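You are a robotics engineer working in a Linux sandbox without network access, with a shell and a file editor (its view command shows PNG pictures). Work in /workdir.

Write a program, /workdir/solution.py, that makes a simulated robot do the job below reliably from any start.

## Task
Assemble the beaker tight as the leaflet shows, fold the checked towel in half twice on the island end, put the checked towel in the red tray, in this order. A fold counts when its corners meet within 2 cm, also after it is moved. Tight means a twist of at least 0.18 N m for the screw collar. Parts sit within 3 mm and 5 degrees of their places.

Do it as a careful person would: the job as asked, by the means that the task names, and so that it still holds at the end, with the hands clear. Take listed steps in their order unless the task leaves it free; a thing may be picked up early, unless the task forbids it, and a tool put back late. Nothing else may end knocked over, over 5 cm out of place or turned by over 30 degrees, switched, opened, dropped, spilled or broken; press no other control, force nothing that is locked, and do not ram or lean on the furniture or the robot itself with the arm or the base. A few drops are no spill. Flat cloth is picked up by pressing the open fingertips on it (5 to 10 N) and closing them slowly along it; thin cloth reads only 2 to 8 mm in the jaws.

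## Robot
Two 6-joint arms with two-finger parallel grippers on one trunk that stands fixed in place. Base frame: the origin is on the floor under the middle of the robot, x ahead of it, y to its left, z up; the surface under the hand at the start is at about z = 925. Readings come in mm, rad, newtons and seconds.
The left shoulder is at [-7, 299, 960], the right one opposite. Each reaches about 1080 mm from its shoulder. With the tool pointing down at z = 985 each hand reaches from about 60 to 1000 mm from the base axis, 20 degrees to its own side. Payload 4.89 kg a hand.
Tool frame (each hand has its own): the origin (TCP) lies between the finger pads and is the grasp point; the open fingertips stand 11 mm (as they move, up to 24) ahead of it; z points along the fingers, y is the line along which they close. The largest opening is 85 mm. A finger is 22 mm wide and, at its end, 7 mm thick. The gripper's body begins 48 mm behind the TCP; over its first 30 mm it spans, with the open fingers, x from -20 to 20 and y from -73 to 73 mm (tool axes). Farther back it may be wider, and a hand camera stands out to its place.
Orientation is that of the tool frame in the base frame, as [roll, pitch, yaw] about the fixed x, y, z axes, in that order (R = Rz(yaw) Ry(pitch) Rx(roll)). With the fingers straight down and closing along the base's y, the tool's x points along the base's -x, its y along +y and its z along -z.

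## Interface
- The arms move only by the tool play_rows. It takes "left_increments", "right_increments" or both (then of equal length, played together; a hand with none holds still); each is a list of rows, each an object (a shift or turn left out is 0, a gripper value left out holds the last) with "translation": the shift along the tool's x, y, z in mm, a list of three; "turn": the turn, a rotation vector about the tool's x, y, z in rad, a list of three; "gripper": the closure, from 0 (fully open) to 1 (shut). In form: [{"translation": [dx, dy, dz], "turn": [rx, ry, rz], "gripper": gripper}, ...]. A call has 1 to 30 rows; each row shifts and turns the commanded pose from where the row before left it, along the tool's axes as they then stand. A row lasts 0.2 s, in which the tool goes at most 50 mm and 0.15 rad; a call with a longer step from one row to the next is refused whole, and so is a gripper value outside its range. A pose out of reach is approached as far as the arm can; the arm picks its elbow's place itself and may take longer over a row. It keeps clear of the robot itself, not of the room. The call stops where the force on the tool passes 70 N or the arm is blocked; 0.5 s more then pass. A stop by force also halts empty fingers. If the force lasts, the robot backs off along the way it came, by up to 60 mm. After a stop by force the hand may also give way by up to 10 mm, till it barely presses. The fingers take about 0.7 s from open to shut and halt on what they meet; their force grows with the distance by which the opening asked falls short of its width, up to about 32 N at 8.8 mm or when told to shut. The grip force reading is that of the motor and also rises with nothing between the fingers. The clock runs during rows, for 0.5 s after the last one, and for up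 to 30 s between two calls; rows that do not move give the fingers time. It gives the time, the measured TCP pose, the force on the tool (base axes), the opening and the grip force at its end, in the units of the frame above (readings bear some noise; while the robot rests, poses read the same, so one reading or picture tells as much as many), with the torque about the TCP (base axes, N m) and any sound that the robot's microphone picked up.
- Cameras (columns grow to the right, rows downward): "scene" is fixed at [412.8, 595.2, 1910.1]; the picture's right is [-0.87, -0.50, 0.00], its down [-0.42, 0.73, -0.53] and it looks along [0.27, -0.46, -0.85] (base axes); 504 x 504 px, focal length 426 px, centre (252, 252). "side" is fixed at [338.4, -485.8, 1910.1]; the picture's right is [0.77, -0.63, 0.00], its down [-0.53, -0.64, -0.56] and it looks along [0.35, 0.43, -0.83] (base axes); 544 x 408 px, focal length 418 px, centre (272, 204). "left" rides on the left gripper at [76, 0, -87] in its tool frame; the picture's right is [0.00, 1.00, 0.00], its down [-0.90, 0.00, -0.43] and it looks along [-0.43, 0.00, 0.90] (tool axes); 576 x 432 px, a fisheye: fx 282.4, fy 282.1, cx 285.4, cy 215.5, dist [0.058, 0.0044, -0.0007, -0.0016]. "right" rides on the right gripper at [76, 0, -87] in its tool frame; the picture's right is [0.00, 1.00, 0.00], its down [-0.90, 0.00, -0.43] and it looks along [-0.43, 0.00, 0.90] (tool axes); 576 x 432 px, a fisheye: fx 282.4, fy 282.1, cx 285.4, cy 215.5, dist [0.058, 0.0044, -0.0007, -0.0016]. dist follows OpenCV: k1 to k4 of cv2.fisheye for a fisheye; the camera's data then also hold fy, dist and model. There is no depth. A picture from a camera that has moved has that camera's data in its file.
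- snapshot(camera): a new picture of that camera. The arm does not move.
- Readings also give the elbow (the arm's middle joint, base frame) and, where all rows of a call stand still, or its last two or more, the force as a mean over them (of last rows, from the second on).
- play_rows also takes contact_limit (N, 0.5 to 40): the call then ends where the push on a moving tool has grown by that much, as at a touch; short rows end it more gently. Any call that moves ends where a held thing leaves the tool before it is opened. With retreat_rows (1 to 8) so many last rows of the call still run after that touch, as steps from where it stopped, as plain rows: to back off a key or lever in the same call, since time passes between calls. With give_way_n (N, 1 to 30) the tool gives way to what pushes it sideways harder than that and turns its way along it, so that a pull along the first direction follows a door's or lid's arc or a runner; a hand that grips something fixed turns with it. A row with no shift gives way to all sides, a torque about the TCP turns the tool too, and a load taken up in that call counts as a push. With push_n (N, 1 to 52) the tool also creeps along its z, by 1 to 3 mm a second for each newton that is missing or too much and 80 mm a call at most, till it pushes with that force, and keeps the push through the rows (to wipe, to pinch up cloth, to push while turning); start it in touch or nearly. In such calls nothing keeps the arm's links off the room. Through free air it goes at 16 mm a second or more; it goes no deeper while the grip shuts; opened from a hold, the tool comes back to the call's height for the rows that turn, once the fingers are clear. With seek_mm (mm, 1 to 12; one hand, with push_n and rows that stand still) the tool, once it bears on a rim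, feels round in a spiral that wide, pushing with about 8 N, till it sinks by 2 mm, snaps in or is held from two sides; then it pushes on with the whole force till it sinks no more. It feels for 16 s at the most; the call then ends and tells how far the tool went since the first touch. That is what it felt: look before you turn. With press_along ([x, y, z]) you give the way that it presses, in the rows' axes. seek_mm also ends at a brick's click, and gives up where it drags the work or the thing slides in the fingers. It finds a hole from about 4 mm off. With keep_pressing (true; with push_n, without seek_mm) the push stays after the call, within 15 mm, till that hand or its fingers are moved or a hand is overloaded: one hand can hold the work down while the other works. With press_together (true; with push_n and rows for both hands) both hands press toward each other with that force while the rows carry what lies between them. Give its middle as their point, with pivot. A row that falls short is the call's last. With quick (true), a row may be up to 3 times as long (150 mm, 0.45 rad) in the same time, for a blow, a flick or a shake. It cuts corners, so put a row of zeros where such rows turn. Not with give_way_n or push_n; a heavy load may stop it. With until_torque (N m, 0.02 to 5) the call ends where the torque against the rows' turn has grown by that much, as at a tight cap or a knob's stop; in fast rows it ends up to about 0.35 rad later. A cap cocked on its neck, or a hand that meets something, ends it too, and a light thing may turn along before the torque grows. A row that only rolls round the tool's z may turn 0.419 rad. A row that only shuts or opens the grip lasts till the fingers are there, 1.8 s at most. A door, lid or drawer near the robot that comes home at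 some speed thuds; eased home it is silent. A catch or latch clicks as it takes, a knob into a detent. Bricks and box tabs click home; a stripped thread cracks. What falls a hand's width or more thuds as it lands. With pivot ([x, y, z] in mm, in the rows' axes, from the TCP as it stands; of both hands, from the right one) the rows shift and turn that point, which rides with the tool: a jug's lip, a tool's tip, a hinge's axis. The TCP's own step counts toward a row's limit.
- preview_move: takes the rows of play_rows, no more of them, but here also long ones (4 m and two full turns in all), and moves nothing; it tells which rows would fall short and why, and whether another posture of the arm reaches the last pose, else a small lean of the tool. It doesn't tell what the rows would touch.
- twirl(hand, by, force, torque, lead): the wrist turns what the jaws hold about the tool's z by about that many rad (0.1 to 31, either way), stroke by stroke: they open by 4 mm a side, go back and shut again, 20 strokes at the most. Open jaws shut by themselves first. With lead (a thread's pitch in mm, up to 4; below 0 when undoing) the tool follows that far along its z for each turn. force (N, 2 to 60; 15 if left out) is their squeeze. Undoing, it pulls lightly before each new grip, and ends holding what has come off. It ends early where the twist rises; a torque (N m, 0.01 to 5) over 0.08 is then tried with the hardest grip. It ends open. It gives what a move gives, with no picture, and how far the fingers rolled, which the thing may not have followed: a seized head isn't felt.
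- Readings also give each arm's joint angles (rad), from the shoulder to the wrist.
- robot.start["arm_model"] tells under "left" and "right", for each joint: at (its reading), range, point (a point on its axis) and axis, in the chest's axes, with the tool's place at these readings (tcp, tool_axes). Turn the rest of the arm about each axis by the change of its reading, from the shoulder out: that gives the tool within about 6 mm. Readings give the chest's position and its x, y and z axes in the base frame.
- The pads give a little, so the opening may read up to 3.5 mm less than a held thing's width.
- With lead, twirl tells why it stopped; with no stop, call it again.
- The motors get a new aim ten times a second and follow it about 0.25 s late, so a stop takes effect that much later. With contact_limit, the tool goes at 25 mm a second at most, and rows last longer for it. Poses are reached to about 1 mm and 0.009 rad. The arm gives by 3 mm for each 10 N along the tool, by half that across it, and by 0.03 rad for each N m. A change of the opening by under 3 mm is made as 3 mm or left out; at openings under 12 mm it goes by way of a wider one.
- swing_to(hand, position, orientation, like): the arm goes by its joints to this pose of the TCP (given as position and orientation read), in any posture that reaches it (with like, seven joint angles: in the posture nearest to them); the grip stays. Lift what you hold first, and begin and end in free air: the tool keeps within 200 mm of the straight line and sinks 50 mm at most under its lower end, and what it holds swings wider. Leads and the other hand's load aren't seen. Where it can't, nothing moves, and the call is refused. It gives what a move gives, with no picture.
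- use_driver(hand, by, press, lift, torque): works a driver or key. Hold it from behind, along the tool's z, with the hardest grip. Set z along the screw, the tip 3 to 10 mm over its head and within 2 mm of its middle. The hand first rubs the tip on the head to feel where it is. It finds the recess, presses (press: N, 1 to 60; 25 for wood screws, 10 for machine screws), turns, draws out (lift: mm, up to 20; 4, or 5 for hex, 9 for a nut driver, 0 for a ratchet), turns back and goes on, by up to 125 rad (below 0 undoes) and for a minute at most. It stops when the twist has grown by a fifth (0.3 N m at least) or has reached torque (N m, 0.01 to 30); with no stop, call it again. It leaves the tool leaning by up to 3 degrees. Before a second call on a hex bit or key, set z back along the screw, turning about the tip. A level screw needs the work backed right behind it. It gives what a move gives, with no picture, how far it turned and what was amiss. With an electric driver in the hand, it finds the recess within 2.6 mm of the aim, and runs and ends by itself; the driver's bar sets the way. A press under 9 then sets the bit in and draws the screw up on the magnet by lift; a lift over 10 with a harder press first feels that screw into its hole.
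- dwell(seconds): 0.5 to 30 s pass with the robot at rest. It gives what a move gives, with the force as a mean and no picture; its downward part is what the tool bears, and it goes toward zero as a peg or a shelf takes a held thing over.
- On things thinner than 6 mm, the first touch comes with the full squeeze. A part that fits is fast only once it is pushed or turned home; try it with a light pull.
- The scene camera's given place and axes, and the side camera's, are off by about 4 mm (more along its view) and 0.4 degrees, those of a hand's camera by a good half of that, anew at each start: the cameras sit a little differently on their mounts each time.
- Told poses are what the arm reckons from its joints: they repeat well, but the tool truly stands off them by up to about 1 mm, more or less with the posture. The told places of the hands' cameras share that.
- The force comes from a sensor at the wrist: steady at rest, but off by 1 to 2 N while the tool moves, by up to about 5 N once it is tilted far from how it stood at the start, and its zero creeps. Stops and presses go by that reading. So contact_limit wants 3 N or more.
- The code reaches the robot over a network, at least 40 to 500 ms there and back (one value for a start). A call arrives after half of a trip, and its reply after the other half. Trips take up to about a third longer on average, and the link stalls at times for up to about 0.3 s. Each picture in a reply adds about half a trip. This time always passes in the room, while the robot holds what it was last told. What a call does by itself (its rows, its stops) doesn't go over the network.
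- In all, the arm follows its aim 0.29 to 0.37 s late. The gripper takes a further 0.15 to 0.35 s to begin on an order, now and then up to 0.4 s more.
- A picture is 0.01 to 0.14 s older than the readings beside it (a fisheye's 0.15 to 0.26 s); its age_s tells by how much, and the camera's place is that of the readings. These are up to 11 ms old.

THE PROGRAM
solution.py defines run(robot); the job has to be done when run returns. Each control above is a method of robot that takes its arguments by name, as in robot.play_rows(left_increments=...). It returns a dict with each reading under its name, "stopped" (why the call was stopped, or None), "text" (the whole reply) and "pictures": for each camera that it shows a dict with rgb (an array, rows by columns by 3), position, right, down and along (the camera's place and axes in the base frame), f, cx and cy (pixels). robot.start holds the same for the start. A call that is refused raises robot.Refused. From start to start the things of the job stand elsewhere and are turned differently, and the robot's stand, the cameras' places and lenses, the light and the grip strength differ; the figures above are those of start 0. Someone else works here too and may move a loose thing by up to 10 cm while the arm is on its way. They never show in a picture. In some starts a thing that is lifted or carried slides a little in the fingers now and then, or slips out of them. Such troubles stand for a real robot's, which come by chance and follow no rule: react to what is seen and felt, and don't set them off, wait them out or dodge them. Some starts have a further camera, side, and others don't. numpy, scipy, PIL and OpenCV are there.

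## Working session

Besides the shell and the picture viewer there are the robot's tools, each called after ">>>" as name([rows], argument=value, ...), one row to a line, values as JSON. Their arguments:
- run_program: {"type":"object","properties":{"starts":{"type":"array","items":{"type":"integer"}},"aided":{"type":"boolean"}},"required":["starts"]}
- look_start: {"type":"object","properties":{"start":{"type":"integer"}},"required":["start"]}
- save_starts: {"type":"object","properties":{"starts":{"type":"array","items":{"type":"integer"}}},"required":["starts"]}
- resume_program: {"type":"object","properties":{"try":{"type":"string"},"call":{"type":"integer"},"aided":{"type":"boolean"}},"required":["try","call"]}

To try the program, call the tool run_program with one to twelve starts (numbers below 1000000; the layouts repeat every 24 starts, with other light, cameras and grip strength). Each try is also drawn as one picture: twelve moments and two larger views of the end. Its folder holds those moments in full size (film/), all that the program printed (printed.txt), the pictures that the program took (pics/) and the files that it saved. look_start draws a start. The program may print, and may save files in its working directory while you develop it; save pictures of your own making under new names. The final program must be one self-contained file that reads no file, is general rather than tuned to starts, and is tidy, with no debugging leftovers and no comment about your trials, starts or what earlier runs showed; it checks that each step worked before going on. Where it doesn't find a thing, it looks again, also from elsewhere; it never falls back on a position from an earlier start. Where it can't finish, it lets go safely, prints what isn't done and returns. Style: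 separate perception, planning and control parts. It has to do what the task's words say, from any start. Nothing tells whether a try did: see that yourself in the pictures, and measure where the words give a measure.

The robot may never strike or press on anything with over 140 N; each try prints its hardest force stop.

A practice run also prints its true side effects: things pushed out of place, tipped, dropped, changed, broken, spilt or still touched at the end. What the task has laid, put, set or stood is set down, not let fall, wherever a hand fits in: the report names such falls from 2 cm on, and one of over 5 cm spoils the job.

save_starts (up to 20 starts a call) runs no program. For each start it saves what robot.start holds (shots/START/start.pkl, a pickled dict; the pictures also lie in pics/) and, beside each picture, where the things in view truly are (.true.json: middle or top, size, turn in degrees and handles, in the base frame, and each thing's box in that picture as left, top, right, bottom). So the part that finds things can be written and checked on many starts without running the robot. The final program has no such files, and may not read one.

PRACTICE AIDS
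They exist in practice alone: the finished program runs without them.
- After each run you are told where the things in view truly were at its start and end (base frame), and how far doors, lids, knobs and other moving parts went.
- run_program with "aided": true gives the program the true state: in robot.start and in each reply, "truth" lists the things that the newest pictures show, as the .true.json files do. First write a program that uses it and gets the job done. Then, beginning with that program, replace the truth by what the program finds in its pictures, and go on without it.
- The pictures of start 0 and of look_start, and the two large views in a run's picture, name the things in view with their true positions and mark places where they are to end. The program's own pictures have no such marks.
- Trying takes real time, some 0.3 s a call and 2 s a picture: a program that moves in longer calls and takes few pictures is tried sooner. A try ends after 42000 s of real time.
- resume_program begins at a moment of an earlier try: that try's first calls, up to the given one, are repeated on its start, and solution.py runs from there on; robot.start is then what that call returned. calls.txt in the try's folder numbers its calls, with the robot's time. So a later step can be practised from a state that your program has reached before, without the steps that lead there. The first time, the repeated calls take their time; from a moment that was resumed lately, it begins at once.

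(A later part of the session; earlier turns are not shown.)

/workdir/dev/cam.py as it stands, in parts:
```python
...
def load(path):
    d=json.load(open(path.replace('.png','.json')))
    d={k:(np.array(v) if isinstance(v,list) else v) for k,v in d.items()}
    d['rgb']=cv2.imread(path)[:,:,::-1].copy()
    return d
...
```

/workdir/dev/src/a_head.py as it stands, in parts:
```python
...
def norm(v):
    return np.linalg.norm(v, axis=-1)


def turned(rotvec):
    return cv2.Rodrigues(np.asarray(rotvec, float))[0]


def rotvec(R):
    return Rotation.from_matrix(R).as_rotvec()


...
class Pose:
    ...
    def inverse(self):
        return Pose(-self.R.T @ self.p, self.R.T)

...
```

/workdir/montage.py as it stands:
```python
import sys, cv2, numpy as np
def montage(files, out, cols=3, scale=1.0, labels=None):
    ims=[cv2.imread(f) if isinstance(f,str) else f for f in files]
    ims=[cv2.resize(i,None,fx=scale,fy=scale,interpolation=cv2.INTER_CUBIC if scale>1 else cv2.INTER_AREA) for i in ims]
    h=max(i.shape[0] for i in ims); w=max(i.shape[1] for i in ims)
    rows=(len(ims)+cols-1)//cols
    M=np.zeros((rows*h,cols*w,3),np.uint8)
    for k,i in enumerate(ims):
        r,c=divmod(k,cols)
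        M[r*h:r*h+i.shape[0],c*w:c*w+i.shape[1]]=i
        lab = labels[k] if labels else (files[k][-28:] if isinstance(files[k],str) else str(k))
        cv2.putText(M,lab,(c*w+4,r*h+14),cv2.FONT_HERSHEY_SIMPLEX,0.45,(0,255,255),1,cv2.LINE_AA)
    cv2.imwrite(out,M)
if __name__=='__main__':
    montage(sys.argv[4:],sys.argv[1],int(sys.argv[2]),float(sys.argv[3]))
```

>>> run_program(starts=[0,1,2,3,4,5,6,7,8,9,10,12], aided=true)

```text
start 0: the program ran to its end; ended at 109 s after 49 calls; force stops 0; side effects: none; picture: runs/017_start0/film.png
truly, at the start (base frame, mm): beaker cup middle [552.0, -256.0, 990.0], turned 13.0 degrees; handle ring middle [827.0, -219.0, 958.0], turned -179.0 degrees; spout middle [670.0, -317.0, 957.0], turned 119.0 degrees; screw collar middle [589.0, -374.0, 948.0], turned -77.0 degrees; spout cover middle [766.0, -387.0, 959.0], turned -73.0 degrees; checked towel middle [700.0, 63.0, 926.0], its own corners [[551.0, 267.0, 926.0], [550.0, -144.0, 926.0], [850.0, -144.0, 926.0], [848.0, 267.0, 926.0]], 100% lying open; island end top [640.0, -62.0, 925.0], turned -90.0 degrees; tray top [630.0, 393.0, 929.0], turned -87.0 degrees
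truly, at the end (base frame, mm): beaker cup middle [552.0, -256.0, 990.0], turned 13.0 degrees; handle ring middle [827.0, -219.0, 958.0], turned -179.0 degrees; spout middle [670.0, -317.0, 957.0], turned 119.0 degrees; screw collar middle [589.0, -374.0, 948.0], turned -77.0 degrees; spout cover middle [766.0, -387.0, 959.0], turned -73.0 degrees; checked towel middle [700.0, 63.0, 926.0], its own corners [[551.0, 267.0, 926.0], [550.0, -144.0, 926.0], [850.0, -144.0, 926.0], [848.0, 267.0, 926.0]], 100% lying open; island end top [640.0, -62.0, 925.0], turned -90.0 degrees; tray top [630.0, 393.0, 929.0], turned -87.0 degrees; drying board middle [700.0, -283.0, 957.0], turned -90.0 degrees; orange t-shirt middle [661.0, -539.0, 955.0], its own corners (two of the hem, then the upper outer ends) [[629.0, -550.0, 934.0], [655.0, -557.0, 926.0], [719.0, -625.0, 926.0], [634.0, -439.0, 927.0]], the middle of its top edge [705.0, -522.0, 927.0], 21% lying open; bamboo plant middle [1164.0, -131.0, 1199.0], turned 90.0 degrees; red tray middle [630.0, 393.0, 942.0], turned -87.0 degrees

start 1: the program ran to its end; ended at 105 s after 49 calls; force stops 0; side effects: none; picture: runs/017_start1/film.png
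truly, at the start (base frame, mm): beaker cup middle [633.0, -244.0, 990.0], turned -81.0 degrees; handle ring middle [885.0, -337.0, 970.0], turned -91.0 degrees; spout middle [777.0, -244.0, 957.0], turned -126.0 degrees; screw collar middle [641.0, -393.0, 948.0], turned 57.0 degrees; spout cover middle [766.0, -412.0, 959.0], turned -13.0 degrees; checked towel middle [726.0, 17.0, 926.0], its own corners [[574.0, 220.0, 926.0], [579.0, -192.0, 926.0], [879.0, -188.0, 926.0], [871.0, 224.0, 926.0]], 100% lying open; island end top [690.0, -113.0, 925.0], turned -90.0 degrees; tray top [693.0, 371.0, 929.0], turned -90.0 degrees
truly, at the end (base frame, mm): beaker cup middle [633.0, -244.0, 990.0], turned -81.0 degrees; handle ring middle [885.0, -337.0, 970.0], turned -91.0 degrees; spout middle [777.0, -244.0, 957.0], turned -126.0 degrees; screw collar middle [641.0, -393.0, 948.0], turned 57.0 degrees; spout cover middle [766.0, -412.0, 959.0], turned -13.0 degrees; checked towel middle [726.0, 17.0, 926.0], its own corners [[574.0, 220.0, 926.0], [579.0, -192.0, 926.0], [879.0, -188.0, 926.0], [871.0, 224.0, 926.0]], 100% lying open; island end top [690.0, -113.0, 925.0], turned -90.0 degrees; tray top [693.0, 371.0, 929.0], turned -90.0 degrees; drying board middle [780.0, -336.0, 957.0], turned -91.0 degrees; orange t-shirt middle [711.0, -589.0, 955.0], its own corners (two of the hem, then the upper outer ends) [[679.0, -600.0, 934.0], [705.0, -607.0, 926.0], [769.0, -675.0, 926.0], [684.0, -489.0, 927.0]], the middle of its top edge [755.0, -572.0, 927.0], 21% lying open; bamboo plant middle [1214.0, -181.0, 1199.0], turned 90.0 degrees; red tray middle [693.0, 371.0, 942.0], turned -90.0 degrees
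truly, parts that move: island top drawer slides from 0 (shut) to 428 (open) mm: 0 at the start, 0 to 0 on the way, 0 at the end

start 2: the program ran to its end; ended at 112 s after 49 calls; force stops 0; side effects: none; picture: runs/017_start2/film.png
truly, at the start (base frame, mm): beaker cup middle [589.0, -241.0, 990.0], turned 102.0 degrees; handle ring middle [820.0, -273.0, 958.0], turned 19.0 degrees; spout middle [700.0, -142.0, 957.0], turned 27.0 degrees; screw collar middle [556.0, -337.0, 944.0], turned 118.0 degrees; spout cover middle [672.0, -257.0, 959.0], turned 10.0 degrees; checked towel middle [676.0, 121.0, 926.0], its own corners [[536.0, 332.0, 926.0], [517.0, -79.0, 926.0], [817.0, -92.0, 926.0], [833.0, 319.0, 926.0]], 100% lying open; island end top [640.0, -12.0, 925.0], turned -90.0 degrees; tray top [672.0, 436.0, 929.0], turned -93.0 degrees; drying board middle [695.0, -224.0, 957.0], turned -85.0 degrees
truly, at the end (base frame, mm): beaker cup middle [589.0, -241.0, 990.0], turned 102.0 degrees; handle ring middle [820.0, -273.0, 958.0], turned 19.0 degrees; spout middle [700.0, -142.0, 957.0], turned 27.0 degrees; screw collar middle [556.0, -337.0, 944.0], turned 118.0 degrees; spout cover middle [672.0, -257.0, 959.0], turned 10.0 degrees; checked towel middle [676.0, 121.0, 926.0], its own corners [[536.0, 332.0, 926.0], [517.0, -79.0, 926.0], [817.0, -92.0, 926.0], [833.0, 319.0, 926.0]], 100% lying open; island end top [640.0, -12.0, 925.0], turned -90.0 degrees; tray top [672.0, 436.0, 929.0], turned -93.0 degrees; drying board middle [695.0, -224.0, 957.0], turned -85.0 degrees; orange t-shirt middle [661.0, -489.0, 955.0], its own corners (two of the hem, then the upper outer ends) [[629.0, -500.0, 934.0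], [655.0, -507.0, 926.0], [719.0, -575.0, 926.0], [634.0, -389.0, 927.0]], the middle of its top edge [705.0, -472.0, 927.0], 21% lying open; red tray middle [672.0, 436.0, 942.0], turned -93.0 degrees; bamboo plant middle [1164.0, -81.0, 1199.0], turned 90.0 degrees
truly, parts that move: island top drawer slides from 0 (shut) to 428 (open) mm: 0 at the start, 0 to 0 on the way, 0 at the end

start 3: the program ran to its end; ended at 114 s after 49 calls; force stops 0; side effects: none; picture: runs/017_start3/film.png
truly, at the start (base frame, mm): beaker cup middle [692.0, -198.0, 990.0], turned -141.0 degrees; handle ring middle [934.0, -303.0, 958.0], turned -25.0 degrees; spout middle [805.0, -150.0, 957.0], turned 168.0 degrees; screw collar middle [685.0, -284.0, 948.0], turned -92.0 degrees; spout cover middle [763.0, -283.0, 959.0], turned 178.0 degrees; checked towel middle [821.0, 110.0, 926.0], its own corners [[670.0, 313.0, 926.0], [673.0, -98.0, 926.0], [973.0, -95.0, 926.0], [967.0, 316.0, 926.0]], 100% lying open; island end top [740.0, -13.0, 925.0], turned -90.0 degrees; tray top [805.0, 442.0, 929.0], turned -91.0 degrees
truly, at the end (base frame, mm): beaker cup middle [692.0, -198.0, 990.0], turned -141.0 degrees; handle ring middle [934.0, -303.0, 958.0], turned -25.0 degrees; spout middle [805.0, -150.0, 957.0], turned 168.0 degrees; screw collar middle [685.0, -284.0, 948.0], turned -92.0 degrees; spout cover middle [763.0, -283.0, 959.0], turned 178.0 degrees; checked towel middle [821.0, 110.0, 926.0], its own corners [[670.0, 313.0, 926.0], [673.0, -98.0, 926.0], [973.0, -95.0, 926.0], [967.0, 316.0, 926.0]], 100% lying open; island end top [740.0, -13.0, 925.0], turned -90.0 degrees; tray top [805.0, 442.0, 929.0], turned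 -91.0 degrees; drying board middle [792.0, -233.0, 957.0], turned -92.0 degrees; orange t-shirt middle [761.0, -489.0, 955.0], its own corners (two of the hem, then the upper outer ends) [[729.0, -500.0, 934.0], [755.0, -507.0, 926.0], [819.0, -575.0, 926.0], [734.0, -389.0, 927.0]], the middle of its top edge [805.0, -472.0, 927.0], 21% lying open; bamboo plant middle [1264.0, -81.0, 1199.0], turned 90.0 degrees

start 4: the program ran to its end; ended at 126 s after 49 calls; force stops 0; side effects: none; picture: runs/017_start4/film.png
truly, at the start (base frame, mm): beaker cup middle [638.0, -254.0, 990.0], turned 75.0 degrees; handle ring middle [885.0, -362.0, 958.0], turned -5.0 degrees; spout middle [751.0, -206.0, 957.0], turned 46.0 degrees; screw collar middle [625.0, -342.0, 948.0], turned 136.0 degrees; spout cover middle [748.0, -347.0, 959.0], turned -147.0 degrees; checked towel middle [737.0, 69.0, 926.0], its own corners [[602.0, 284.0, 926.0], [573.0, -127.0, 926.0], [872.0, -148.0, 926.0], [899.0, 263.0, 926.0]], 100% lying open; island end top [690.0, -62.0, 925.0], turned -90.0 degrees; tray top [709.0, 400.0, 929.0], turned -98.0 degrees
truly, at the end (base frame, mm): beaker cup middle [638.0, -254.0, 990.0], turned 75.0 degrees; handle ring middle [885.0, -362.0, 958.0], turned -5.0 degrees; spout middle [751.0, -206.0, 957.0], turned 46.0 degrees; screw collar middle [625.0, -342.0, 948.0], turned 136.0 degrees; spout cover middle [748.0, -347.0, 959.0], turned -147.0 degrees; checked towel middle [737.0, 69.0, 926.0], its own corners [[602.0, 284.0, 926.0], [573.0, -127.0, 926.0], [872.0, -148.0, 926.0], [899.0, 263.0, 926.0]], 100% lying open; island end top [690.0, -62.0, 925.0], turned -90.0 degrees; tray top [709.0, 400.0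, 929.0], turned -98.0 degrees; drying board middle [757.0, -269.0, 957.0], turned -94.0 degrees; orange t-shirt middle [711.0, -539.0, 955.0], its own corners (two of the hem, then the upper outer ends) [[679.0, -550.0, 934.0], [705.0, -557.0, 926.0], [769.0, -625.0, 926.0], [684.0, -439.0, 927.0]], the middle of its top edge [755.0, -522.0, 927.0], 21% lying open; red tray middle [709.0, 400.0, 942.0], turned -98.0 degrees; bamboo plant middle [1214.0, -131.0, 1199.0], turned 90.0 degrees
truly, parts that move: island top drawer slides from 0 (shut) to 428 (open) mm: 0 at the start, 0 to 0 on the way, 0 at the end

start 5: the program ran to its end; ended at 113 s after 49 calls; force stops 0; side effects: none; picture: runs/017_start5/film.png
truly, at the start (base frame, mm): beaker cup middle [600.0, -352.0, 990.0], turned 93.0 degrees; handle ring middle [904.0, -478.0, 958.0], turned -176.0 degrees; spout middle [759.0, -401.0, 957.0], turned -135.0 degrees; screw collar middle [612.0, -454.0, 948.0], turned 146.0 degrees; spout cover middle [733.0, -537.0, 959.0], turned 4.0 degrees; checked towel middle [779.0, -86.0, 926.0], its own corners [[618.0, 110.0, 926.0], [641.0, -301.0, 926.0], [940.0, -284.0, 926.0], [916.0, 127.0, 926.0]], 100% lying open; island end top [690.0, -212.0, 925.0], turned -90.0 degrees; tray top [720.0, 247.0, 929.0], turned -91.0 degrees
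truly, at the end (base frame, mm): beaker cup middle [600.0, -352.0, 990.0], turned 93.0 degrees; handle ring middle [904.0, -478.0, 958.0], turned -176.0 degrees; spout middle [759.0, -401.0, 957.0], turned -135.0 degrees; screw collar middle [612.0, -454.0, 948.0], turned 146.0 degrees; spout cover middle [733.0, -537.0, 959.0], turned 4.0 degrees; checked towel middle [779.0, -86.0, 926.0], its own corners [[618.0, 110.0, 926.0], [641.0, -301.0, 926.0], [940.0, -284.0, 926.0], [916.0, 127.0, 926.0]], 100% lying open; island end top [690.0, -212.0, 925.0], turned -90.0 degrees; tray top [720.0, 247.0, 929.0], turned -91.0 degrees; drying board middle [750.0, -433.0, 957.0], turned -90.0 degrees; orange t-shirt middle [711.0, -689.0, 955.0], its own corners (two of the hem, then the upper outer ends) [[679.0, -700.0, 934.0], [705.0, -707.0, 926.0], [769.0, -775.0, 926.0], [684.0, -589.0, 927.0]], the middle of its top edge [755.0, -672.0, 927.0], 21% lying open; bamboo plant middle [1214.0, -281.0, 1199.0], turned 90.0 degrees
truly, parts that move: island top drawer slides from 0 (shut) to 428 (open) mm: 0 at the start, 0 to 0 on the way, 0 at the end

start 6: the program ran to its end; ended at 110 s after 49 calls; force stops 0; side effects: none; picture: runs/017_start6/film.png
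truly, at the start (base frame, mm): beaker cup middle [556.0, -352.0, 990.0], turned 47.0 degrees; handle ring middle [859.0, -332.0, 958.0], turned 60.0 degrees; spout middle [725.0, -323.0, 957.0], turned -177.0 degrees; screw collar middle [575.0, -513.0, 948.0], turned -137.0 degrees; spout cover middle [739.0, -499.0, 959.0], turned -88.0 degrees; checked towel middle [700.0, -87.0, 926.0], its own corners [[551.0, 118.0, 926.0], [550.0, -294.0, 926.0], [850.0, -294.0, 926.0], [848.0, 117.0, 926.0]], 100% lying open; island end top [640.0, -212.0, 925.0], turned -90.0 degrees; tray top [694.0, 249.0, 929.0], turned -97.0 degrees; drying board middle [708.0, -422.0, 957.0], turned -90.0 degrees; orange t-shirt middle [661.0, -689.0, 955.0], its own corners (two of the hem, then the upper outer ends) [[629.0, -700.0, 934.0], [655.0, -707.0, 926.0], [719.0, -775.0, 926.0], [634.0, -589.0, 927.0]], the middle of its top edge [705.0, -672.0, 927.0], 21% lying open
truly, at the end (base frame, mm): beaker cup middle [556.0, -352.0, 990.0], turned 47.0 degrees; handle ring middle [859.0, -332.0, 958.0], turned 60.0 degrees; spout middle [725.0, -323.0, 957.0], turned -177.0 degrees; screw collar middle [575.0, -513.0, 948.0], turned -137.0 degrees; spout cover middle [739.0, -499.0, 959.0], turned -88.0 degrees; checked towel middle [700.0, -87.0, 926.0], its own corners [[551.0, 118.0, 926.0], [550.0, -294.0, 926.0], [850.0, -294.0, 926.0], [848.0, 117.0, 926.0]], 100% lying open; island end top [640.0, -212.0, 925.0], turned -90.0 degrees; tray top [694.0, 249.0, 929.0], turned -97.0 degrees; drying board middle [708.0, -422.0, 957.0], turned -90.0 degrees; bamboo plant middle [1164.0, -281.0, 1199.0], turned 90.0 degrees; orange t-shirt middle [661.0, -689.0, 955.0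], its own corners (two of the hem, then the upper outer ends) [[629.0, -700.0, 934.0], [655.0, -707.0, 926.0], [719.0, -775.0, 926.0], [634.0, -589.0, 927.0]], the middle of its top edge [705.0, -672.0, 927.0], 21% lying open
truly, parts that move: island top drawer slides from 0 (shut) to 428 (open) mm: 0 at the start, 0 to 0 on the way, 0 at the end

start 7: the program ran to its end; ended at 108 s after 49 calls; force stops 0; side effects: none; picture: runs/017_start7/film.png
truly, at the start (base frame, mm): beaker cup middle [653.0, -242.0, 990.0], turned 0.0 degrees; handle ring middle [911.0, -266.0, 949.0], turned -10.0 degrees; spout middle [780.0, -261.0, 957.0], turned -98.0 degrees; screw collar middle [640.0, -374.0, 948.0], turned -32.0 degrees; spout cover middle [765.0, -437.0, 959.0], turned -152.0 degrees; checked towel middle [800.0, 13.0, 926.0], its own corners [[651.0, 217.0, 926.0], [650.0, -194.0, 926.0], [950.0, -194.0, 926.0], [948.0, 217.0, 926.0]], 100% lying open; island end top [740.0, -113.0, 925.0], turned -90.0 degrees; tray top [695.0, 359.0, 929.0], turned -85.0 degrees
truly, at the end (base frame, mm): beaker cup middle [653.0, -242.0, 990.0], turned 0.0 degrees; handle ring middle [911.0, -266.0, 949.0], turned -10.0 degrees; spout middle [780.0, -261.0, 957.0], turned -98.0 degrees; screw collar middle [640.0, -374.0, 948.0], turned -32.0 degrees; spout cover middle [765.0, -437.0, 959.0], turned -152.0 degrees; checked towel middle [800.0, 13.0, 926.0], its own corners [[651.0, 217.0, 926.0], [650.0, -194.0, 926.0], [950.0, -194.0, 926.0], [948.0, 217.0, 926.0]], 100% lying open; island end top [740.0, -113.0, 925.0], turned -90.0 degrees; tray top [695.0, 359.0, 929.0], turned -85.0 degrees; drying board middle [787.0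, -335.0, 957.0], turned -93.0 degrees; orange t-shirt middle [761.0, -589.0, 955.0], its own corners (two of the hem, then the upper outer ends) [[729.0, -600.0, 934.0], [755.0, -607.0, 926.0], [819.0, -675.0, 926.0], [734.0, -489.0, 927.0]], the middle of its top edge [805.0, -572.0, 927.0], 21% lying open; bamboo plant middle [1264.0, -181.0, 1199.0], turned 90.0 degrees; red tray middle [695.0, 359.0, 942.0], turned -85.0 degrees
truly, parts that move: island top drawer slides from 0 (shut) to 428 (open) mm: 0 at the start, 0 to 0 on the way, 0 at the end

start 8: the program ran to its end; ended at 113 s after 49 calls; force stops 0; side effects: none; picture: runs/017_start8/film.png
truly, at the start (base frame, mm): beaker cup middle [671.0, -261.0, 990.0], turned -177.0 degrees; handle ring middle [888.0, -186.0, 942.0], turned 158.0 degrees; spout middle [772.0, -281.0, 957.0], turned -79.0 degrees; screw collar middle [670.0, -353.0, 948.0], turned -114.0 degrees; spout cover middle [778.0, -432.0, 959.0], turned 139.0 degrees; checked towel middle [800.0, 13.0, 926.0], its own corners [[651.0, 217.0, 926.0], [650.0, -194.0, 926.0], [950.0, -194.0, 926.0], [948.0, 217.0, 926.0]], 100% lying open; island end top [740.0, -113.0, 925.0], turned -90.0 degrees; tray top [718.0, 354.0, 929.0], turned -89.0 degrees; drying board middle [773.0, -337.0, 957.0], turned -79.0 degrees
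truly, at the end (base frame, mm): beaker cup middle [671.0, -261.0, 990.0], turned -177.0 degrees; handle ring middle [888.0, -186.0, 942.0], turned 158.0 degrees; spout middle [772.0, -281.0, 957.0], turned -79.0 degrees; screw collar middle [670.0, -353.0, 948.0], turned -114.0 degrees; spout cover middle [778.0, -432.0, 959.0], turned 139.0 degrees; checked towel middle [800.0, 13.0, 926.0], its own corners [[651.0, 217.0, 926.0], [650.0, -194.0, 926.0], [950.0, -194.0, 926.0], [948.0, 217.0, 926.0]], 100% lying open; island end top [740.0, -113.0, 925.0], turned -90.0 degrees; tray top [718.0, 354.0, 929.0], turned -89.0 degrees; drying board middle [773.0, -337.0, 957.0], turned -79.0 degrees; orange t-shirt middle [761.0, -589.0, 955.0], its own corners (two of the hem, then the upper outer ends) [[729.0, -600.0, 934.0], [755.0, -607.0, 926.0], [819.0, -675.0, 926.0], [734.0, -489.0, 927.0]], the middle of its top edge [805.0, -572.0, 927.0], 21% lying open; bamboo plant middle [1264.0, -181.0, 1199.0], turned 90.0 degrees; red tray middle [718.0, 354.0, 942.0], turned -89.0 degrees
truly, parts that move: island top drawer slides from 0 (shut) to 428 (open) mm: 0 at the start, 0 to 0 on the way, 0 at the end

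start 9: the program ran to its end; ended at 113 s after 49 calls; force stops 0; side effects: none; picture: runs/017_start9/film.png
truly, at the start (base frame, mm): beaker cup middle [603.0, -184.0, 990.0], turned 162.0 degrees; handle ring middle [796.0, -356.0, 949.0], turned 12.0 degrees; spout middle [603.0, -383.0, 957.0], turned -59.0 degrees; screw collar middle [596.0, -299.0, 948.0], turned -18.0 degrees; spout cover middle [807.0, -214.0, 959.0], turned -42.0 degrees; checked towel middle [696.0, 77.0, 926.0], its own corners [[550.0, 284.0, 926.0], [543.0, -128.0, 926.0], [843.0, -132.0, 926.0], [847.0, 279.0, 926.0]], 100% lying open; island end top [640.0, -62.0, 925.0], turned -90.0 degrees; tray top [675.0, 408.0, 929.0], turned -96.0 degrees
truly, at the end (base frame, mm): beaker cup middle [603.0, -184.0, 990.0], turned 162.0 degrees; handle ring middle [796.0, -356.0, 949.0], turned 12.0 degrees; spout middle [603.0, -383.0, 957.0], turned -59.0 degrees; screw collar middle [596.0, -299.0, 948.0], turned -18.0 degrees; spout cover middle [807.0, -214.0, 959.0], turned -42.0 degrees; checked towel middle [696.0, 77.0, 926.0], its own corners [[550.0, 284.0, 926.0], [543.0, -128.0, 926.0], [843.0, -132.0, 926.0], [847.0, 279.0, 926.0]], 100% lying open; island end top [640.0, -62.0, 925.0], turned -90.0 degrees; tray top [675.0, 408.0, 929.0], turned -96.0 degrees; drying board middle [679.0, -277.0, 957.0], turned -91.0 degrees; orange t-shirt middle [661.0, -539.0, 955.0], its own corners (two of the hem, then the upper outer ends) [[629.0, -550.0, 934.0], [655.0, -557.0, 926.0], [719.0, -625.0, 926.0], [634.0, -439.0, 927.0]], the middle of its top edge [705.0, -522.0, 927.0], 21% lying open; red tray middle [675.0, 408.0, 942.0], turned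 -96.0 degrees; bamboo plant middle [1164.0, -131.0, 1199.0], turned 90.0 degrees
truly, parts that move: island top drawer slides from 0 (shut) to 428 (open) mm: 0 at the start, 0 to 0 on the way, 0 at the end

start 10: the program ran to its end; ended at 106 s after 49 calls; force stops 0; side effects: none; picture: runs/017_start10/film.png
truly, at the start (base frame, mm): beaker cup middle [734.0, -408.0, 990.0], turned 115.0 degrees; handle ring middle [908.0, -355.0, 958.0], turned -156.0 degrees; spout middle [750.0, -325.0, 957.0], turned -4.0 degrees; screw collar middle [612.0, -415.0, 948.0], turned 87.0 degrees; spout cover middle [582.0, -520.0, 955.0], turned -68.0 degrees; checked towel middle [750.0, -87.0, 926.0], its own corners [[601.0, 117.0, 926.0], [600.0, -294.0, 926.0], [900.0, -294.0, 926.0], [898.0, 117.0, 926.0]], 100% lying open; island end top [690.0, -212.0, 925.0], turned -90.0 degrees; tray top [623.0, 261.0, 929.0], turned -86.0 degrees; drying board middle [750.0, -433.0, 957.0], turned -90.0 degrees; orange t-shirt middle [711.0, -689.0, 955.0], its own corners (two of the hem, then the upper outer ends) [[679.0, -700.0, 934.0], [705.0, -707.0, 926.0], [769.0, -775.0, 926.0], [684.0, -589.0, 927.0]], the middle of its top edge [755.0, -672.0, 927.0], 21% lying open; red tray middle [623.0, 261.0, 942.0], turned -86.0 degrees
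truly, at the end (base frame, mm): beaker cup middle [734.0, -408.0, 990.0], turned 115.0 degrees; handle ring middle [908.0, -355.0, 958.0], turned -156.0 degrees; spout middle [750.0, -325.0, 957.0], turned -4.0 degrees; screw collar middle [612.0, -415.0, 948.0], turned 87.0 degrees; spout cover middle [582.0, -520.0, 955.0], turned -68.0 degrees; checked towel middle [750.0, -87.0, 926.0], its own corners [[601.0, 117.0, 926.0], [600.0, -294.0, 926.0], [900.0, -294.0, 926.0], [898.0, 117.0, 926.0]], 100% lying open; island end top [690.0, -212.0, 925.0], turned -90.0 degrees; tray top [623.0, 261.0, 929.0], turned -86.0 degrees; drying board middle [750.0, -433.0, 957.0], turned -90.0 degrees; bamboo plant middle [1214.0, -281.0, 1199.0], turned 90.0 degrees; orange t-shirt middle [711.0, -689.0, 955.0], its own corners (two of the hem, then the upper outer ends) [[679.0, -700.0, 934.0], [705.0, -707.0, 926.0], [769.0, -775.0, 926.0], [684.0, -589.0, 927.0]], the middle of its top edge [755.0, -672.0, 927.0], 21% lying open; red tray middle [623.0, 261.0, 942.0], turned -86.0 degrees
truly, parts that move: island top drawer slides from 0 (shut) to 428 (open) mm: 0 at the start, 0 to 0 on the way, 0 at the end

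start 12: the program ran to its end; ended at 107 s after 49 calls; force stops 0; side effects: none; picture: runs/017_start12/film.png
truly, at the start (base frame, mm): beaker cup middle [610.0, -238.0, 990.0], turned -64.0 degrees; handle ring middle [816.0, -221.0, 953.0], turned 48.0 degrees; spout middle [774.0, -411.0, 952.0], turned -62.0 degrees; screw collar middle [607.0, -341.0, 948.0], turned -59.0 degrees; spout cover middle [706.0, -308.0, 959.0], turned 176.0 degrees; checked towel middle [724.0, 72.0, 926.0], its own corners [[577.0, 278.0, 926.0], [572.0, -133.0, 926.0], [872.0, -136.0, 926.0], [874.0, 275.0, 926.0]], 100% lying open; island end top [640.0, -62.0, 925.0], turned -90.0 degrees; tray top [663.0, 391.0, 929.0], turned -90.0 degrees
truly, at the end (base frame, mm): beaker cup middle [610.0, -238.0, 990.0], turned -64.0 degrees; handle ring middle [816.0, -221.0, 953.0], turned 48.0 degrees; spout middle [774.0, -411.0, 952.0], turned -62.0 degrees; screw collar middle [607.0, -341.0, 948.0], turned -59.0 degrees; spout cover middle [706.0, -308.0, 959.0], turned 176.0 degrees; checked towel middle [724.0, 72.0, 926.0], its own corners [[577.0, 278.0, 926.0], [572.0, -133.0, 926.0], [872.0, -136.0, 926.0], [874.0, 275.0, 926.0]], 100% lying open; island end top [640.0, -62.0, 925.0], turned -90.0 degrees; tray top [663.0, 391.0, 929.0], turned -90.0 degrees; drying board middle [720.0, -280.0, 957.0], turned -97.0 degrees; orange t-shirt middle [661.0, -539.0, 955.0], its own corners (two of the hem, then the upper outer ends) [[629.0, -550.0, 934.0], [655.0, -557.0, 926.0], [719.0, -625.0, 926.0], [634.0, -439.0, 927.0]], the middle of its top edge [705.0, -522.0, 927.0], 21% lying open; bamboo plant middle [1164.0, -131.0, 1199.0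], turned 90.0 degrees; red tray middle [663.0, 391.0, 942.0], turned -90.0 degrees
truly, parts that move: island top drawer slides from 0 (shut) to 428 (open) mm: 0 at the start, 0 to 0 on the way, 0 at the end
```

```bash
cd /workdir
cat > dev/t3.py <<'E'
import pickle,time,sys
exec(open('dev/src/a_head.py').read())
np.set_printoptions(precision=2,suppress=True,linewidth=160)
D=pickle.load(open('runs/017_start2/data.pkl','rb'))
for d in D:
    p=d['pic']; R=d['R']; Rc=np.array([p['right'],p['down'],p['along']]).T
    print(d['tag'][:6],d['side'][0],d['width'],R.T@(np.array(p['position'])-d['p']),rotvec(R.T@Rc)*1000)
E
python dev/t3.py; ls -la runs/017_start*/data.pkl | wc -l
```

```text
start l 85.3 [ 75.63  -0.13 -87.35] [-346.41 -348.17 1543.84]
start r 85.3 [ 75.7   -0.73 -86.9 ] [-347.48 -349.92 1543.3 ]
towel l 85.3 [ 75.93  -0.03 -87.55] [-347.38 -348.89 1543.03]
towel l 85.3 [ 75.93  -0.03 -87.45] [-347.55 -348.15 1543.75]
towel l 85.3 [ 76.01  -0.3  -87.57] [-348.86 -349.45 1543.49]
towel l 85.3 [ 76.09   0.64 -87.58] [-348.55 -348.36 1544.66]
over r 85.3 [ 75.8   -0.33 -86.8 ] [-347.46 -350.46 1542.88]
over r 85.3 [ 76.11  -0.31 -86.88] [-347.78 -348.3  1542.29]
over r 85.3 [ 75.44  -0.67 -86.78] [-348.4  -349.04 1542.97]
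over r 85.3 [ 75.9   -0.48 -86.97] [-347.77 -349.17 1542.86]
cal r 85.3 [ 75.79  -0.87 -87.02] [-348.5  -349.98 1543.7 ]
cal r 85.3 [ 76.28  -0.09 -86.55] [-348.42 -349.04 1542.4 ]
cal r 85.3 [ 74.87  -0.39 -86.93] [-349.38 -349.82 1542.  ]
cal r 85.3 [ 75.82   0.5  -86.94] [-349.55 -347.35 1542.39]
beaker r 85.3 [ 75.41  -0.6  -86.65] [-348.5  -350.87 1542.59]
beaker r 85.3 [ 76.18  -0.62 -87.03] [-347.91 -348.34 1543.27]
screw  r 60.5 [ 75.35  -0.68 -87.07] [-347.74 -349.4  1543.92]
screw  r 60.5 [ 76.47  -0.17 -86.65] [-347.56 -347.87 1542.86]
spout  r 40.3 [ 75.35  -0.55 -87.25] [-347.25 -349.41 1541.88]
spout  r 40.3 [ 76.24  -0.44 -86.68] [-348.77 -348.55 1544.1 ]
spout r 20.4 [ 75.31  -0.5  -86.5 ] [-349.26 -350.38 1542.  ]
spout r 20.4 [ 76.09  -0.51 -86.9 ] [-349.28 -348.36 1542.14]
handle r 0.0 [ 75.29  -0.66 -86.7 ] [-348.73 -349.07 1541.49]
handle r 0.0 [ 76.13  -0.33 -86.85] [-348.33 -349.28 1543.2 ]
12
```

```bash
cd /workdir && cat > dev/ba.py <<'E'
import pickle,time,sys
exec(open('dev/src/a_head.py').read())
from scipy.optimize import least_squares
np.set_printoptions(precision=2,suppress=True,linewidth=160)
def proj(L,p):
    r=np.hypot(L[...,0],L[...,1])+1e-9; t=np.arctan2(r,L[...,2]); k=p['dist']; t2=t*t
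    td=t*(1+t2*(k[0]+t2*(k[1]+t2*(k[2]+t2*k[3]))))
    return np.stack([p['f']*td*L[...,0]/r+p['cx'],p['fy']*td*L[...,1]/r+p['cy']],-1)
def told(d):
    p=d['pic']; u,_,vt=np.linalg.svd(np.array([p['right'],p['down'],p['along']]).T); return Pose(np.array(p['position'],float),u@vt)
NOM=Pose(np.array([76.,0,-87]),turned(np.array([-348.3,-349.2,1543.])/1000))
def campose(d,mode): return told(d) if mode=='cam' else Pose(d['p'],d['R'])@NOM
def tracks(D,side):
    T=[t for d in D for t in d['truth'] if t['name']=='checked towel'][0]; C=np.array(T['own_corners']); c=C.mean(0)
    V=[d for d in D if d['side']==side and d['tag'] in('cal','towel','over','start')]
    g=np.arange(-240,240,1.); G=np.stack(np.broadcast_arrays(c[0]+g[None],c[1]+g[:,None],926.),-1)
    ims=[];ok=[]
    for d in V:
        uv=proj(told(d).inverse()(G),d['pic']).astype(np.float32)
        rgb=d['pic']['rgb'].astype(np.float32)
        im=cv2.remap(rgb[...,0]**2.2,uv[...,0],uv[...,1],cv2.INTER_CUBIC)
        dark=cv2.dilate(((cv2.blur(rgb.max(2),(3,3))<95)&(np.arange(432)[:,None]>245)).astype(np.uint8),np.ones((27,27)))
        res=np.maximum(norm(np.gradient(uv,axis=0)),1e-6); res=np.minimum(res,norm(np.gradient(uv,axis=1)))
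        m=(cv2.remap(1-dark,uv[...,0],uv[...,1],cv2.INTER_NEAREST)>0)&(res>0.5)&(uv[...,0]>15)&(uv[...,0]<560)&(uv[...,1]>15)
        ims.append(cv2.GaussianBlur(im,(0,0),1.5)); ok.append(m)
    ref=int(np.argmax([ (m[100:380,100:380]).mean() for m in ok]))
    inside=np.zeros(G.shape[:2],np.uint8); cv2.fillConvexPoly(inside,np.int32(c[:2]*0+(C[:,:2]-c[:2])*0.88+240),1)
    sm=cv2.GaussianBlur(ims[ref],(0,0),3.5); pk=(sm==cv2.erode(sm,np.ones((21,21))))&(inside>0)&ok[ref]
    obs=[];P=[]
    for y,x in zip(*np.nonzero(pk)):
        t=ims[ref][y-13:y+14,x-13:x+14]; o=[]
        for k,im in enumerate(ims):
            if not ok[k][y-15:y+16:5,x-15:x+16:5].all(): continue
            w=im[y-24:y+25,x-24:x+25]
            if w.shape!=(49,49): continue
            s=cv2.matchTemplate(w,t,cv2.TM_CCOEFF_NORMED); j,i=np.unravel_index(s.argmax(),s.shape)
            if s[j,i]<0.9 or min(i,j)==0 or max(i,j)==22: continue
            dx=.5*(s[j,i-1]-s[j,i+1])/(s[j,i-1]-2*s[j,i]+s[j,i+1]); dy=.5*(s[j-1,i]-s[j+1,i])/(s[j-1,i]-2*s[j,i]+s[j+1,i])
            Xw=G[y,x]+[i-11+dx,j-11+dy,0]
            o.append((k,proj(told(V[k]).inverse()(Xw),V[k]['pic'])))
        if len(o)>=3: obs+=[(len(P),k,*uv) for k,uv in o]; P.append(G[y,x])
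    return V,np.array(P),np.array(obs)
def solve(V,P,obs,mode):
    pi,ki,uv=obs[:,0].astype(int),obs[:,1].astype(int),obs[:,2:]
    cams=[campose(d,mode) for d in V]; Cp=np.array([c.p for c in cams])[ki]; CR=np.array([c.R for c in cams])[ki]
    def f(x):
        Xw=P+x[6:].reshape(-1,3); L=np.einsum('nij,ni->nj',CR,Xw[pi]-Cp); L=(L-x[:3])@turned(x[3:6]/1000)
        return np.r_[(proj(L,V[0]['pic'])-uv).ravel(),x[:3]/3*.2,x[3:6]/4*.2,(Xw[:,2]-926)*0.5]
    from scipy.sparse import lil_matrix
    S=lil_matrix((len(f(np.zeros(6+P.size))),6+P.size)); S[:,:6]=1
    for n,i in enumerate(pi): S[2*n:2*n+2,6+3*i:9+3*i]=1
    for i in range(len(P)): S[2*len(pi)+6+i,8+3*i]=1
    r=least_squares(f,np.zeros(6+P.size),jac_sparsity=S,loss='cauchy',f_scale=0.3,max_nfev=60,x_scale='jac')
    return r.x[:6],np.median(np.abs(r.fun[:2*len(pi)]))*1.48,np.median(r.x[8::3])
if __name__=='__main__':
    out={}
    for s in(0,1,2,3,4,5,6,7,8,9,10,12):
        D=pickle.load(open(f'runs/017_start{s}/data.pkl','rb'))
        for side in('right','left'):
            V,P,obs=tracks(D,side); a=solve(V,P,obs,'cam'); b=solve(V,P,obs,'tcp')
            print(s,side[0],len(P),len(obs),a[0],'%.3f %.2f'%a[1:],'|',b[0],'%.3f %.2f'%b[1:],flush=True); out[s,side]=(a[0],b[0])
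    pickle.dump(out,open('dev/ba.pkl','wb'))
E
time python dev/ba.py
```

```text
0 r 50 236 [ 1.01 -0.46  0.62 -0.06  2.55  7.91] 0.100 -0.01 | [ 1.31 -0.16  0.62 -0.26  2.15  6.78] 0.227 -0.08
0 l 48 159 [ 1.59 -0.4   2.54  1.36  2.66  0.1 ] 0.142 0.08 | [ 1.51 -0.23  1.29  0.94  4.05 -1.09] 0.177 -0.05
1 r 69 328 [ 0. -0. -0.  0.  0. -0.] 2.512 0.00 | [-0.29 -0.77 -2.39  2.12 -0.77 -2.84] 0.140 -0.16
1 l 31 101 [-0.57  2.59  0.96 -4.48 -0.43 -3.11] 0.139 -0.10 | [-0.63  2.24  0.56 -5.43  1.   -1.18] 0.131 -0.07
2 r 45 191 [ 0.61 -1.58 -1.31  5.53  4.47 -0.88] 0.098 -0.10 | [ 0.36 -0.64 -0.57  2.4   1.88 -1.09] 0.685 0.13
2 l 56 187 [ 0.47  0.02  3.97  0.18  0.82 -5.14] 0.094 -0.03 | [ 0.4   0.1   3.83 -0.86  1.57 -4.33] 0.069 0.03
3 r 43 166 [-0. -0.  0.  0. -0. -0.] 1.016 0.00 | [ 0.14 -0.25 -1.5   0.57 -0.35 -1.59] 0.092 -0.14
3 l 37 122 [ 2.31  1.02  3.45 -1.18  2.14  4.55] 0.072 0.02 | [ 2.32  0.73  3.43 -2.56  3.13  2.52] 0.095 0.00
4 r 52 239 [-1.14 -0.03 -0.92 -0.56 -0.34  3.62] 0.133 -0.03 | [-0.93 -0.27 -1.05 -2.57 -0.13  1.6 ] 0.140 -0.05
4 l 40 131 [-1.34  1.44  1.32 -3.31 -1.11 -2.37] 0.096 -0.05 | [-0.97  1.02 -1.21 -4.91 -1.24 -1.96] 0.300 -0.08
5 r 67 320 [ 0. -0. -0.  0.  0. -0.] 2.439 -0.00 | [ 0. -0. -0.  0.  0. -0.] 2.371 -0.00
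5 l 9 27 [-0.23  0.18 -2.23 -0.03 -0.1   1.56] 0.086 -0.15 | [ 0.02  0.18 -2.34 -0.3   0.59  0.93] 0.114 -0.19
6 r 86 447 [ 0.  0.  0. -0.  0.  0.] 5.249 -0.00 | [ 1.78  0.58  0.13 -3.87  4.57  2.04] 0.444 -0.08
6 l 8 24 [  1.3    1.48   0.51  -3.02   0.87 -10.65] 0.121 -0.07 | [ 0.77  3.2   1.62 -1.22  1.57 -3.4 ] 0.078 -0.05
7 r 60 270 [ 1.01 -0.29  1.14  0.94  1.06 -1.05] 0.118 0.10 | [ 1.49 -0.19  1.74  1.28 -0.48 -0.09] 0.185 -0.09
7 l 22 70 [ 0.21  0.42  2.67 -0.86  0.81 -1.4 ] 0.118 -0.08 | [ 0.33  0.81  2.69 -1.19  1.08 -0.23] 0.136 -0.13
8 r 49 200 [-0.  0. -0. -0. -0.  0.] 2.008 -0.00 | [ 0.29  0.88  0.17 -2.05  0.98  0.27] 1.318 0.00
8 l 23 73 [ 0.54 -0.21  0.4   0.67  1.08 -0.34] 0.106 -0.06 | [ 0.56 -0.12  0.01  0.19  1.88 -1.11] 0.086 -0.06
9 r 50 223 [-0.29 -0.45 -1.13  1.16 -0.11  3.26] 0.087 -0.04 | [-0.37 -0.27 -1.    0.16  1.22  1.68] 0.099 -0.01
9 l 46 156 [-0.09 -0.19  0.68  0.06  0.03  0.62] 0.076 -0.02 | [ 0.05  0.03  0.04 -0.7   0.38  2.36] 0.122 -0.03
10 r 64 236 [ 0.63 -0.89  0.28  3.27  2.08 -6.85] 0.650 0.10 | [ 0.42 -0.52 -0.19  1.38  0.47 -3.29] 0.981 0.05
10 l 8 24 [ 0.44  0.13 -0.61  0.29  1.69 -6.5 ] 0.080 -0.04 | [ 0.56  0.57  1.95  0.11  1.06 -3.87] 0.111 -0.07
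12 r 48 217 [ 0.  0. -0. -0.  0.  0.] 3.084 -0.00 | [ 1.63  0.67  0.16 -1.66  5.62 -5.1 ] 0.153 -0.16
12 l 43 143 [-1.49  1.05  5.07 -2.56 -1.24 -0.12] 0.115 -0.04 | [-1.12  1.52  1.06 -2.06 -0.3  -1.54] 0.174 -0.04
real	0m17.061s
user	0m16.121s
sys	0m1.161s
```

```bash
cd /workdir && python - <<'E'
s=open('dev/ba.py').read()
a=s.index("    from scipy.sparse"); b=s.index("if __name__")
s=s[:a]+'''    x=np.zeros(6+P.size); n=len(pi)
    for it,sc in enumerate([8,4,2,1,.5,.3,.3,.3]):
        r=f(x); J=np.zeros((len(r),len(x)))
        for i in range(6):
            e=np.zeros(len(x)); e[i]=1e-3; J[:,i]=(f(x+e)-r)*1e3
        for a in range(3):
            e=np.zeros(len(x)); e[6+a::3]=1e-3; d=(f(x+e)-r)*1e3
            J[np.arange(2*n),6+3*np.repeat(pi,2)+a]=d[:2*n]; J[2*n+6+np.arange(len(P)),6+3*np.arange(len(P))+a]=d[2*n+6:]
        w=1/(1+(r/sc)**2); w[2*n:2*n+6]=0.25
        x-=np.linalg.solve(J.T@(J*w[:,None])+1e-6*np.eye(len(x)),J.T@(w*r))
    return x[:6],np.median(np.abs(f(x)[:2*n]))*1.48,np.median(x[8::3])
'''+s[b:]
open('dev/ba.py','w').write(s)
E
python dev/ba.py | grep " r "
```

```text
0 r 50 236 [ 0.89 -1.76  0.11 -4.14  3.02  7.7 ] 0.083 -0.04 | [ 0.85 -1.04  0.57 -2.29  3.44  7.65] 0.078 -0.05
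1 r 69 328 [ 1.27 -1.36 -3.87  0.53 -6.59 -2.02] 0.112 -0.07 | [ 1.2  -1.08 -3.17  0.96 -5.21 -2.44] 0.139 -0.07
2 r 45 191 [ 1.25 -1.92 -2.36  4.2   2.64 -1.24] 0.063 -0.03 | [ 1.04 -1.36 -2.2   4.66  3.62 -1.88] 0.073 -0.05
3 r 43 166 [ 1.14 -1.34 -3.08 -2.13 -3.92 -0.29] 0.051 -0.01 | [ 1.08 -0.64 -2.63 -1.08 -3.13 -0.17] 0.065 -0.02
4 r 52 239 [-1.92 -1.68 -1.28 -5.69  2.04  3.43] 0.101 -0.07 | [-2.01 -1.89 -1.17 -7.44  3.16  1.56] 0.092 -0.06
5 r 67 320 [-0.19 -2.79  1.85  3.18 -0.4  -0.47] 0.087 0.00 | [-0.53 -3.35  1.78  1.05  1.   -0.98] 0.085 0.01
6 r 86 447 [ 2.18  0.73 -0.08 -4.78  3.37 -0.87] 0.172 -0.08 | [ 1.95  0.81  0.53 -4.81  4.42 -0.54] 0.181 -0.17
7 r 60 270 [ 1.67  0.51  1.34  3.37 -0.75 -1.18] 0.100 0.06 | [ 2.09  0.08  1.53  1.96 -2.19 -0.04] 0.164 -0.10
8 r 49 200 [ 1.89  1.64  8.47 -1.47  7.08  0.55] 0.087 0.03 | [ 1.86  2.64  8.47  0.1   7.59 -0.63] 0.132 0.11
9 r 50 223 [-1.06 -1.07 -1.   -0.69  2.23  3.29] 0.069 -0.02 | [-1.22 -0.94 -0.78 -1.78  3.8   1.66] 0.089 -0.01
10 r 64 236 [ 2.93 -3.94 -8.89 -4.05  0.22 -1.05] 0.074 -0.01 | [ 3.12 -3.6  -6.65 -3.   -0.01 -2.18] 0.124 -0.03
12 r 48 217 [ 2.17  1.93 -0.02  2.8   3.17 -3.39] 0.090 -0.02 | [ 1.87  1.79  0.25  1.59  4.92 -5.21] 0.123 -0.06
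```

```bash
cd /workdir && cat > dev/t4.py <<'E'
import sys; sys.path[:0]=['.','dev']
from ba import *
from montage import montage
B=pickle.load(open('dev/ba.pkl','rb'))
def rect(d,cam,o,u,v,ur,vr,s=12):
    a=np.arange(ur[0],ur[1],1/s); b=np.arange(vr[0],vr[1],1/s)
    Xw=np.array(o)+a[None,:,None]*np.array(u)+b[:,None,None]*np.array(v)
    uv=proj(cam.inverse()(Xw),d['pic']).astype(np.float32)
    return cv2.remap(d['pic']['rgb'][:,:,::-1].astype(np.float32),uv[...,0],uv[...,1],cv2.INTER_CUBIC)
def grid(im,ur,vr,s=12,g=5):
    im=np.clip(255*(np.maximum(im,0)/200.)**0.7,0,255).astype(np.uint8); o=im.copy()
    for x in np.arange(np.ceil(ur[0]/g)*g,ur[1],g): i=int((x-ur[0])*s); cv2.line(o,(i,0),(i,999),(0,0,255)); cv2.putText(im,str(int(x)),(i+1,im.shape[0]-3),0,0.4,(255,0,0))
    for y in np.arange(np.ceil(vr[0]/g)*g,vr[1],g): i=int((y-vr[0])*s); cv2.line(o,(0,i),(999,i),(0,0,255)); cv2.putText(im,str(int(y)),(0,i-1),0,0.4,(255,0,0))
    return cv2.addWeighted(im,.7,o,.3,0)
acc=[0]*4;n=0
for s in(0,1,2,3,4,5,7,8,9,10,12):
    D=pickle.load(open(f'runs/017_start{s}/data.pkl','rb')); x=B[s,'right'][0]; cam=NOM@Pose(x[:3],turned(x[3:]/1000))
    for d in D:
        if d['side']=='right' and d['width']>84:
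            n+=1
            for k,sg in enumerate((-1,1)):
                acc[k]=acc[k]+rect(d,cam,[0,sg*42.6,0],X,-Z,(-18,18),(-18,35))
                acc[2+k]=acc[2+k]+rect(d,cam,[11,0,0],sg*Y,-Z,(30,66),(-18,35))
montage([grid(a/n,(-18,18) if k<2 else(30,66),(-18,35)) for k,a in enumerate(acc)],'v/a.png',4,.9)
E
python dev/t4.py
```

```text
(no output)
```

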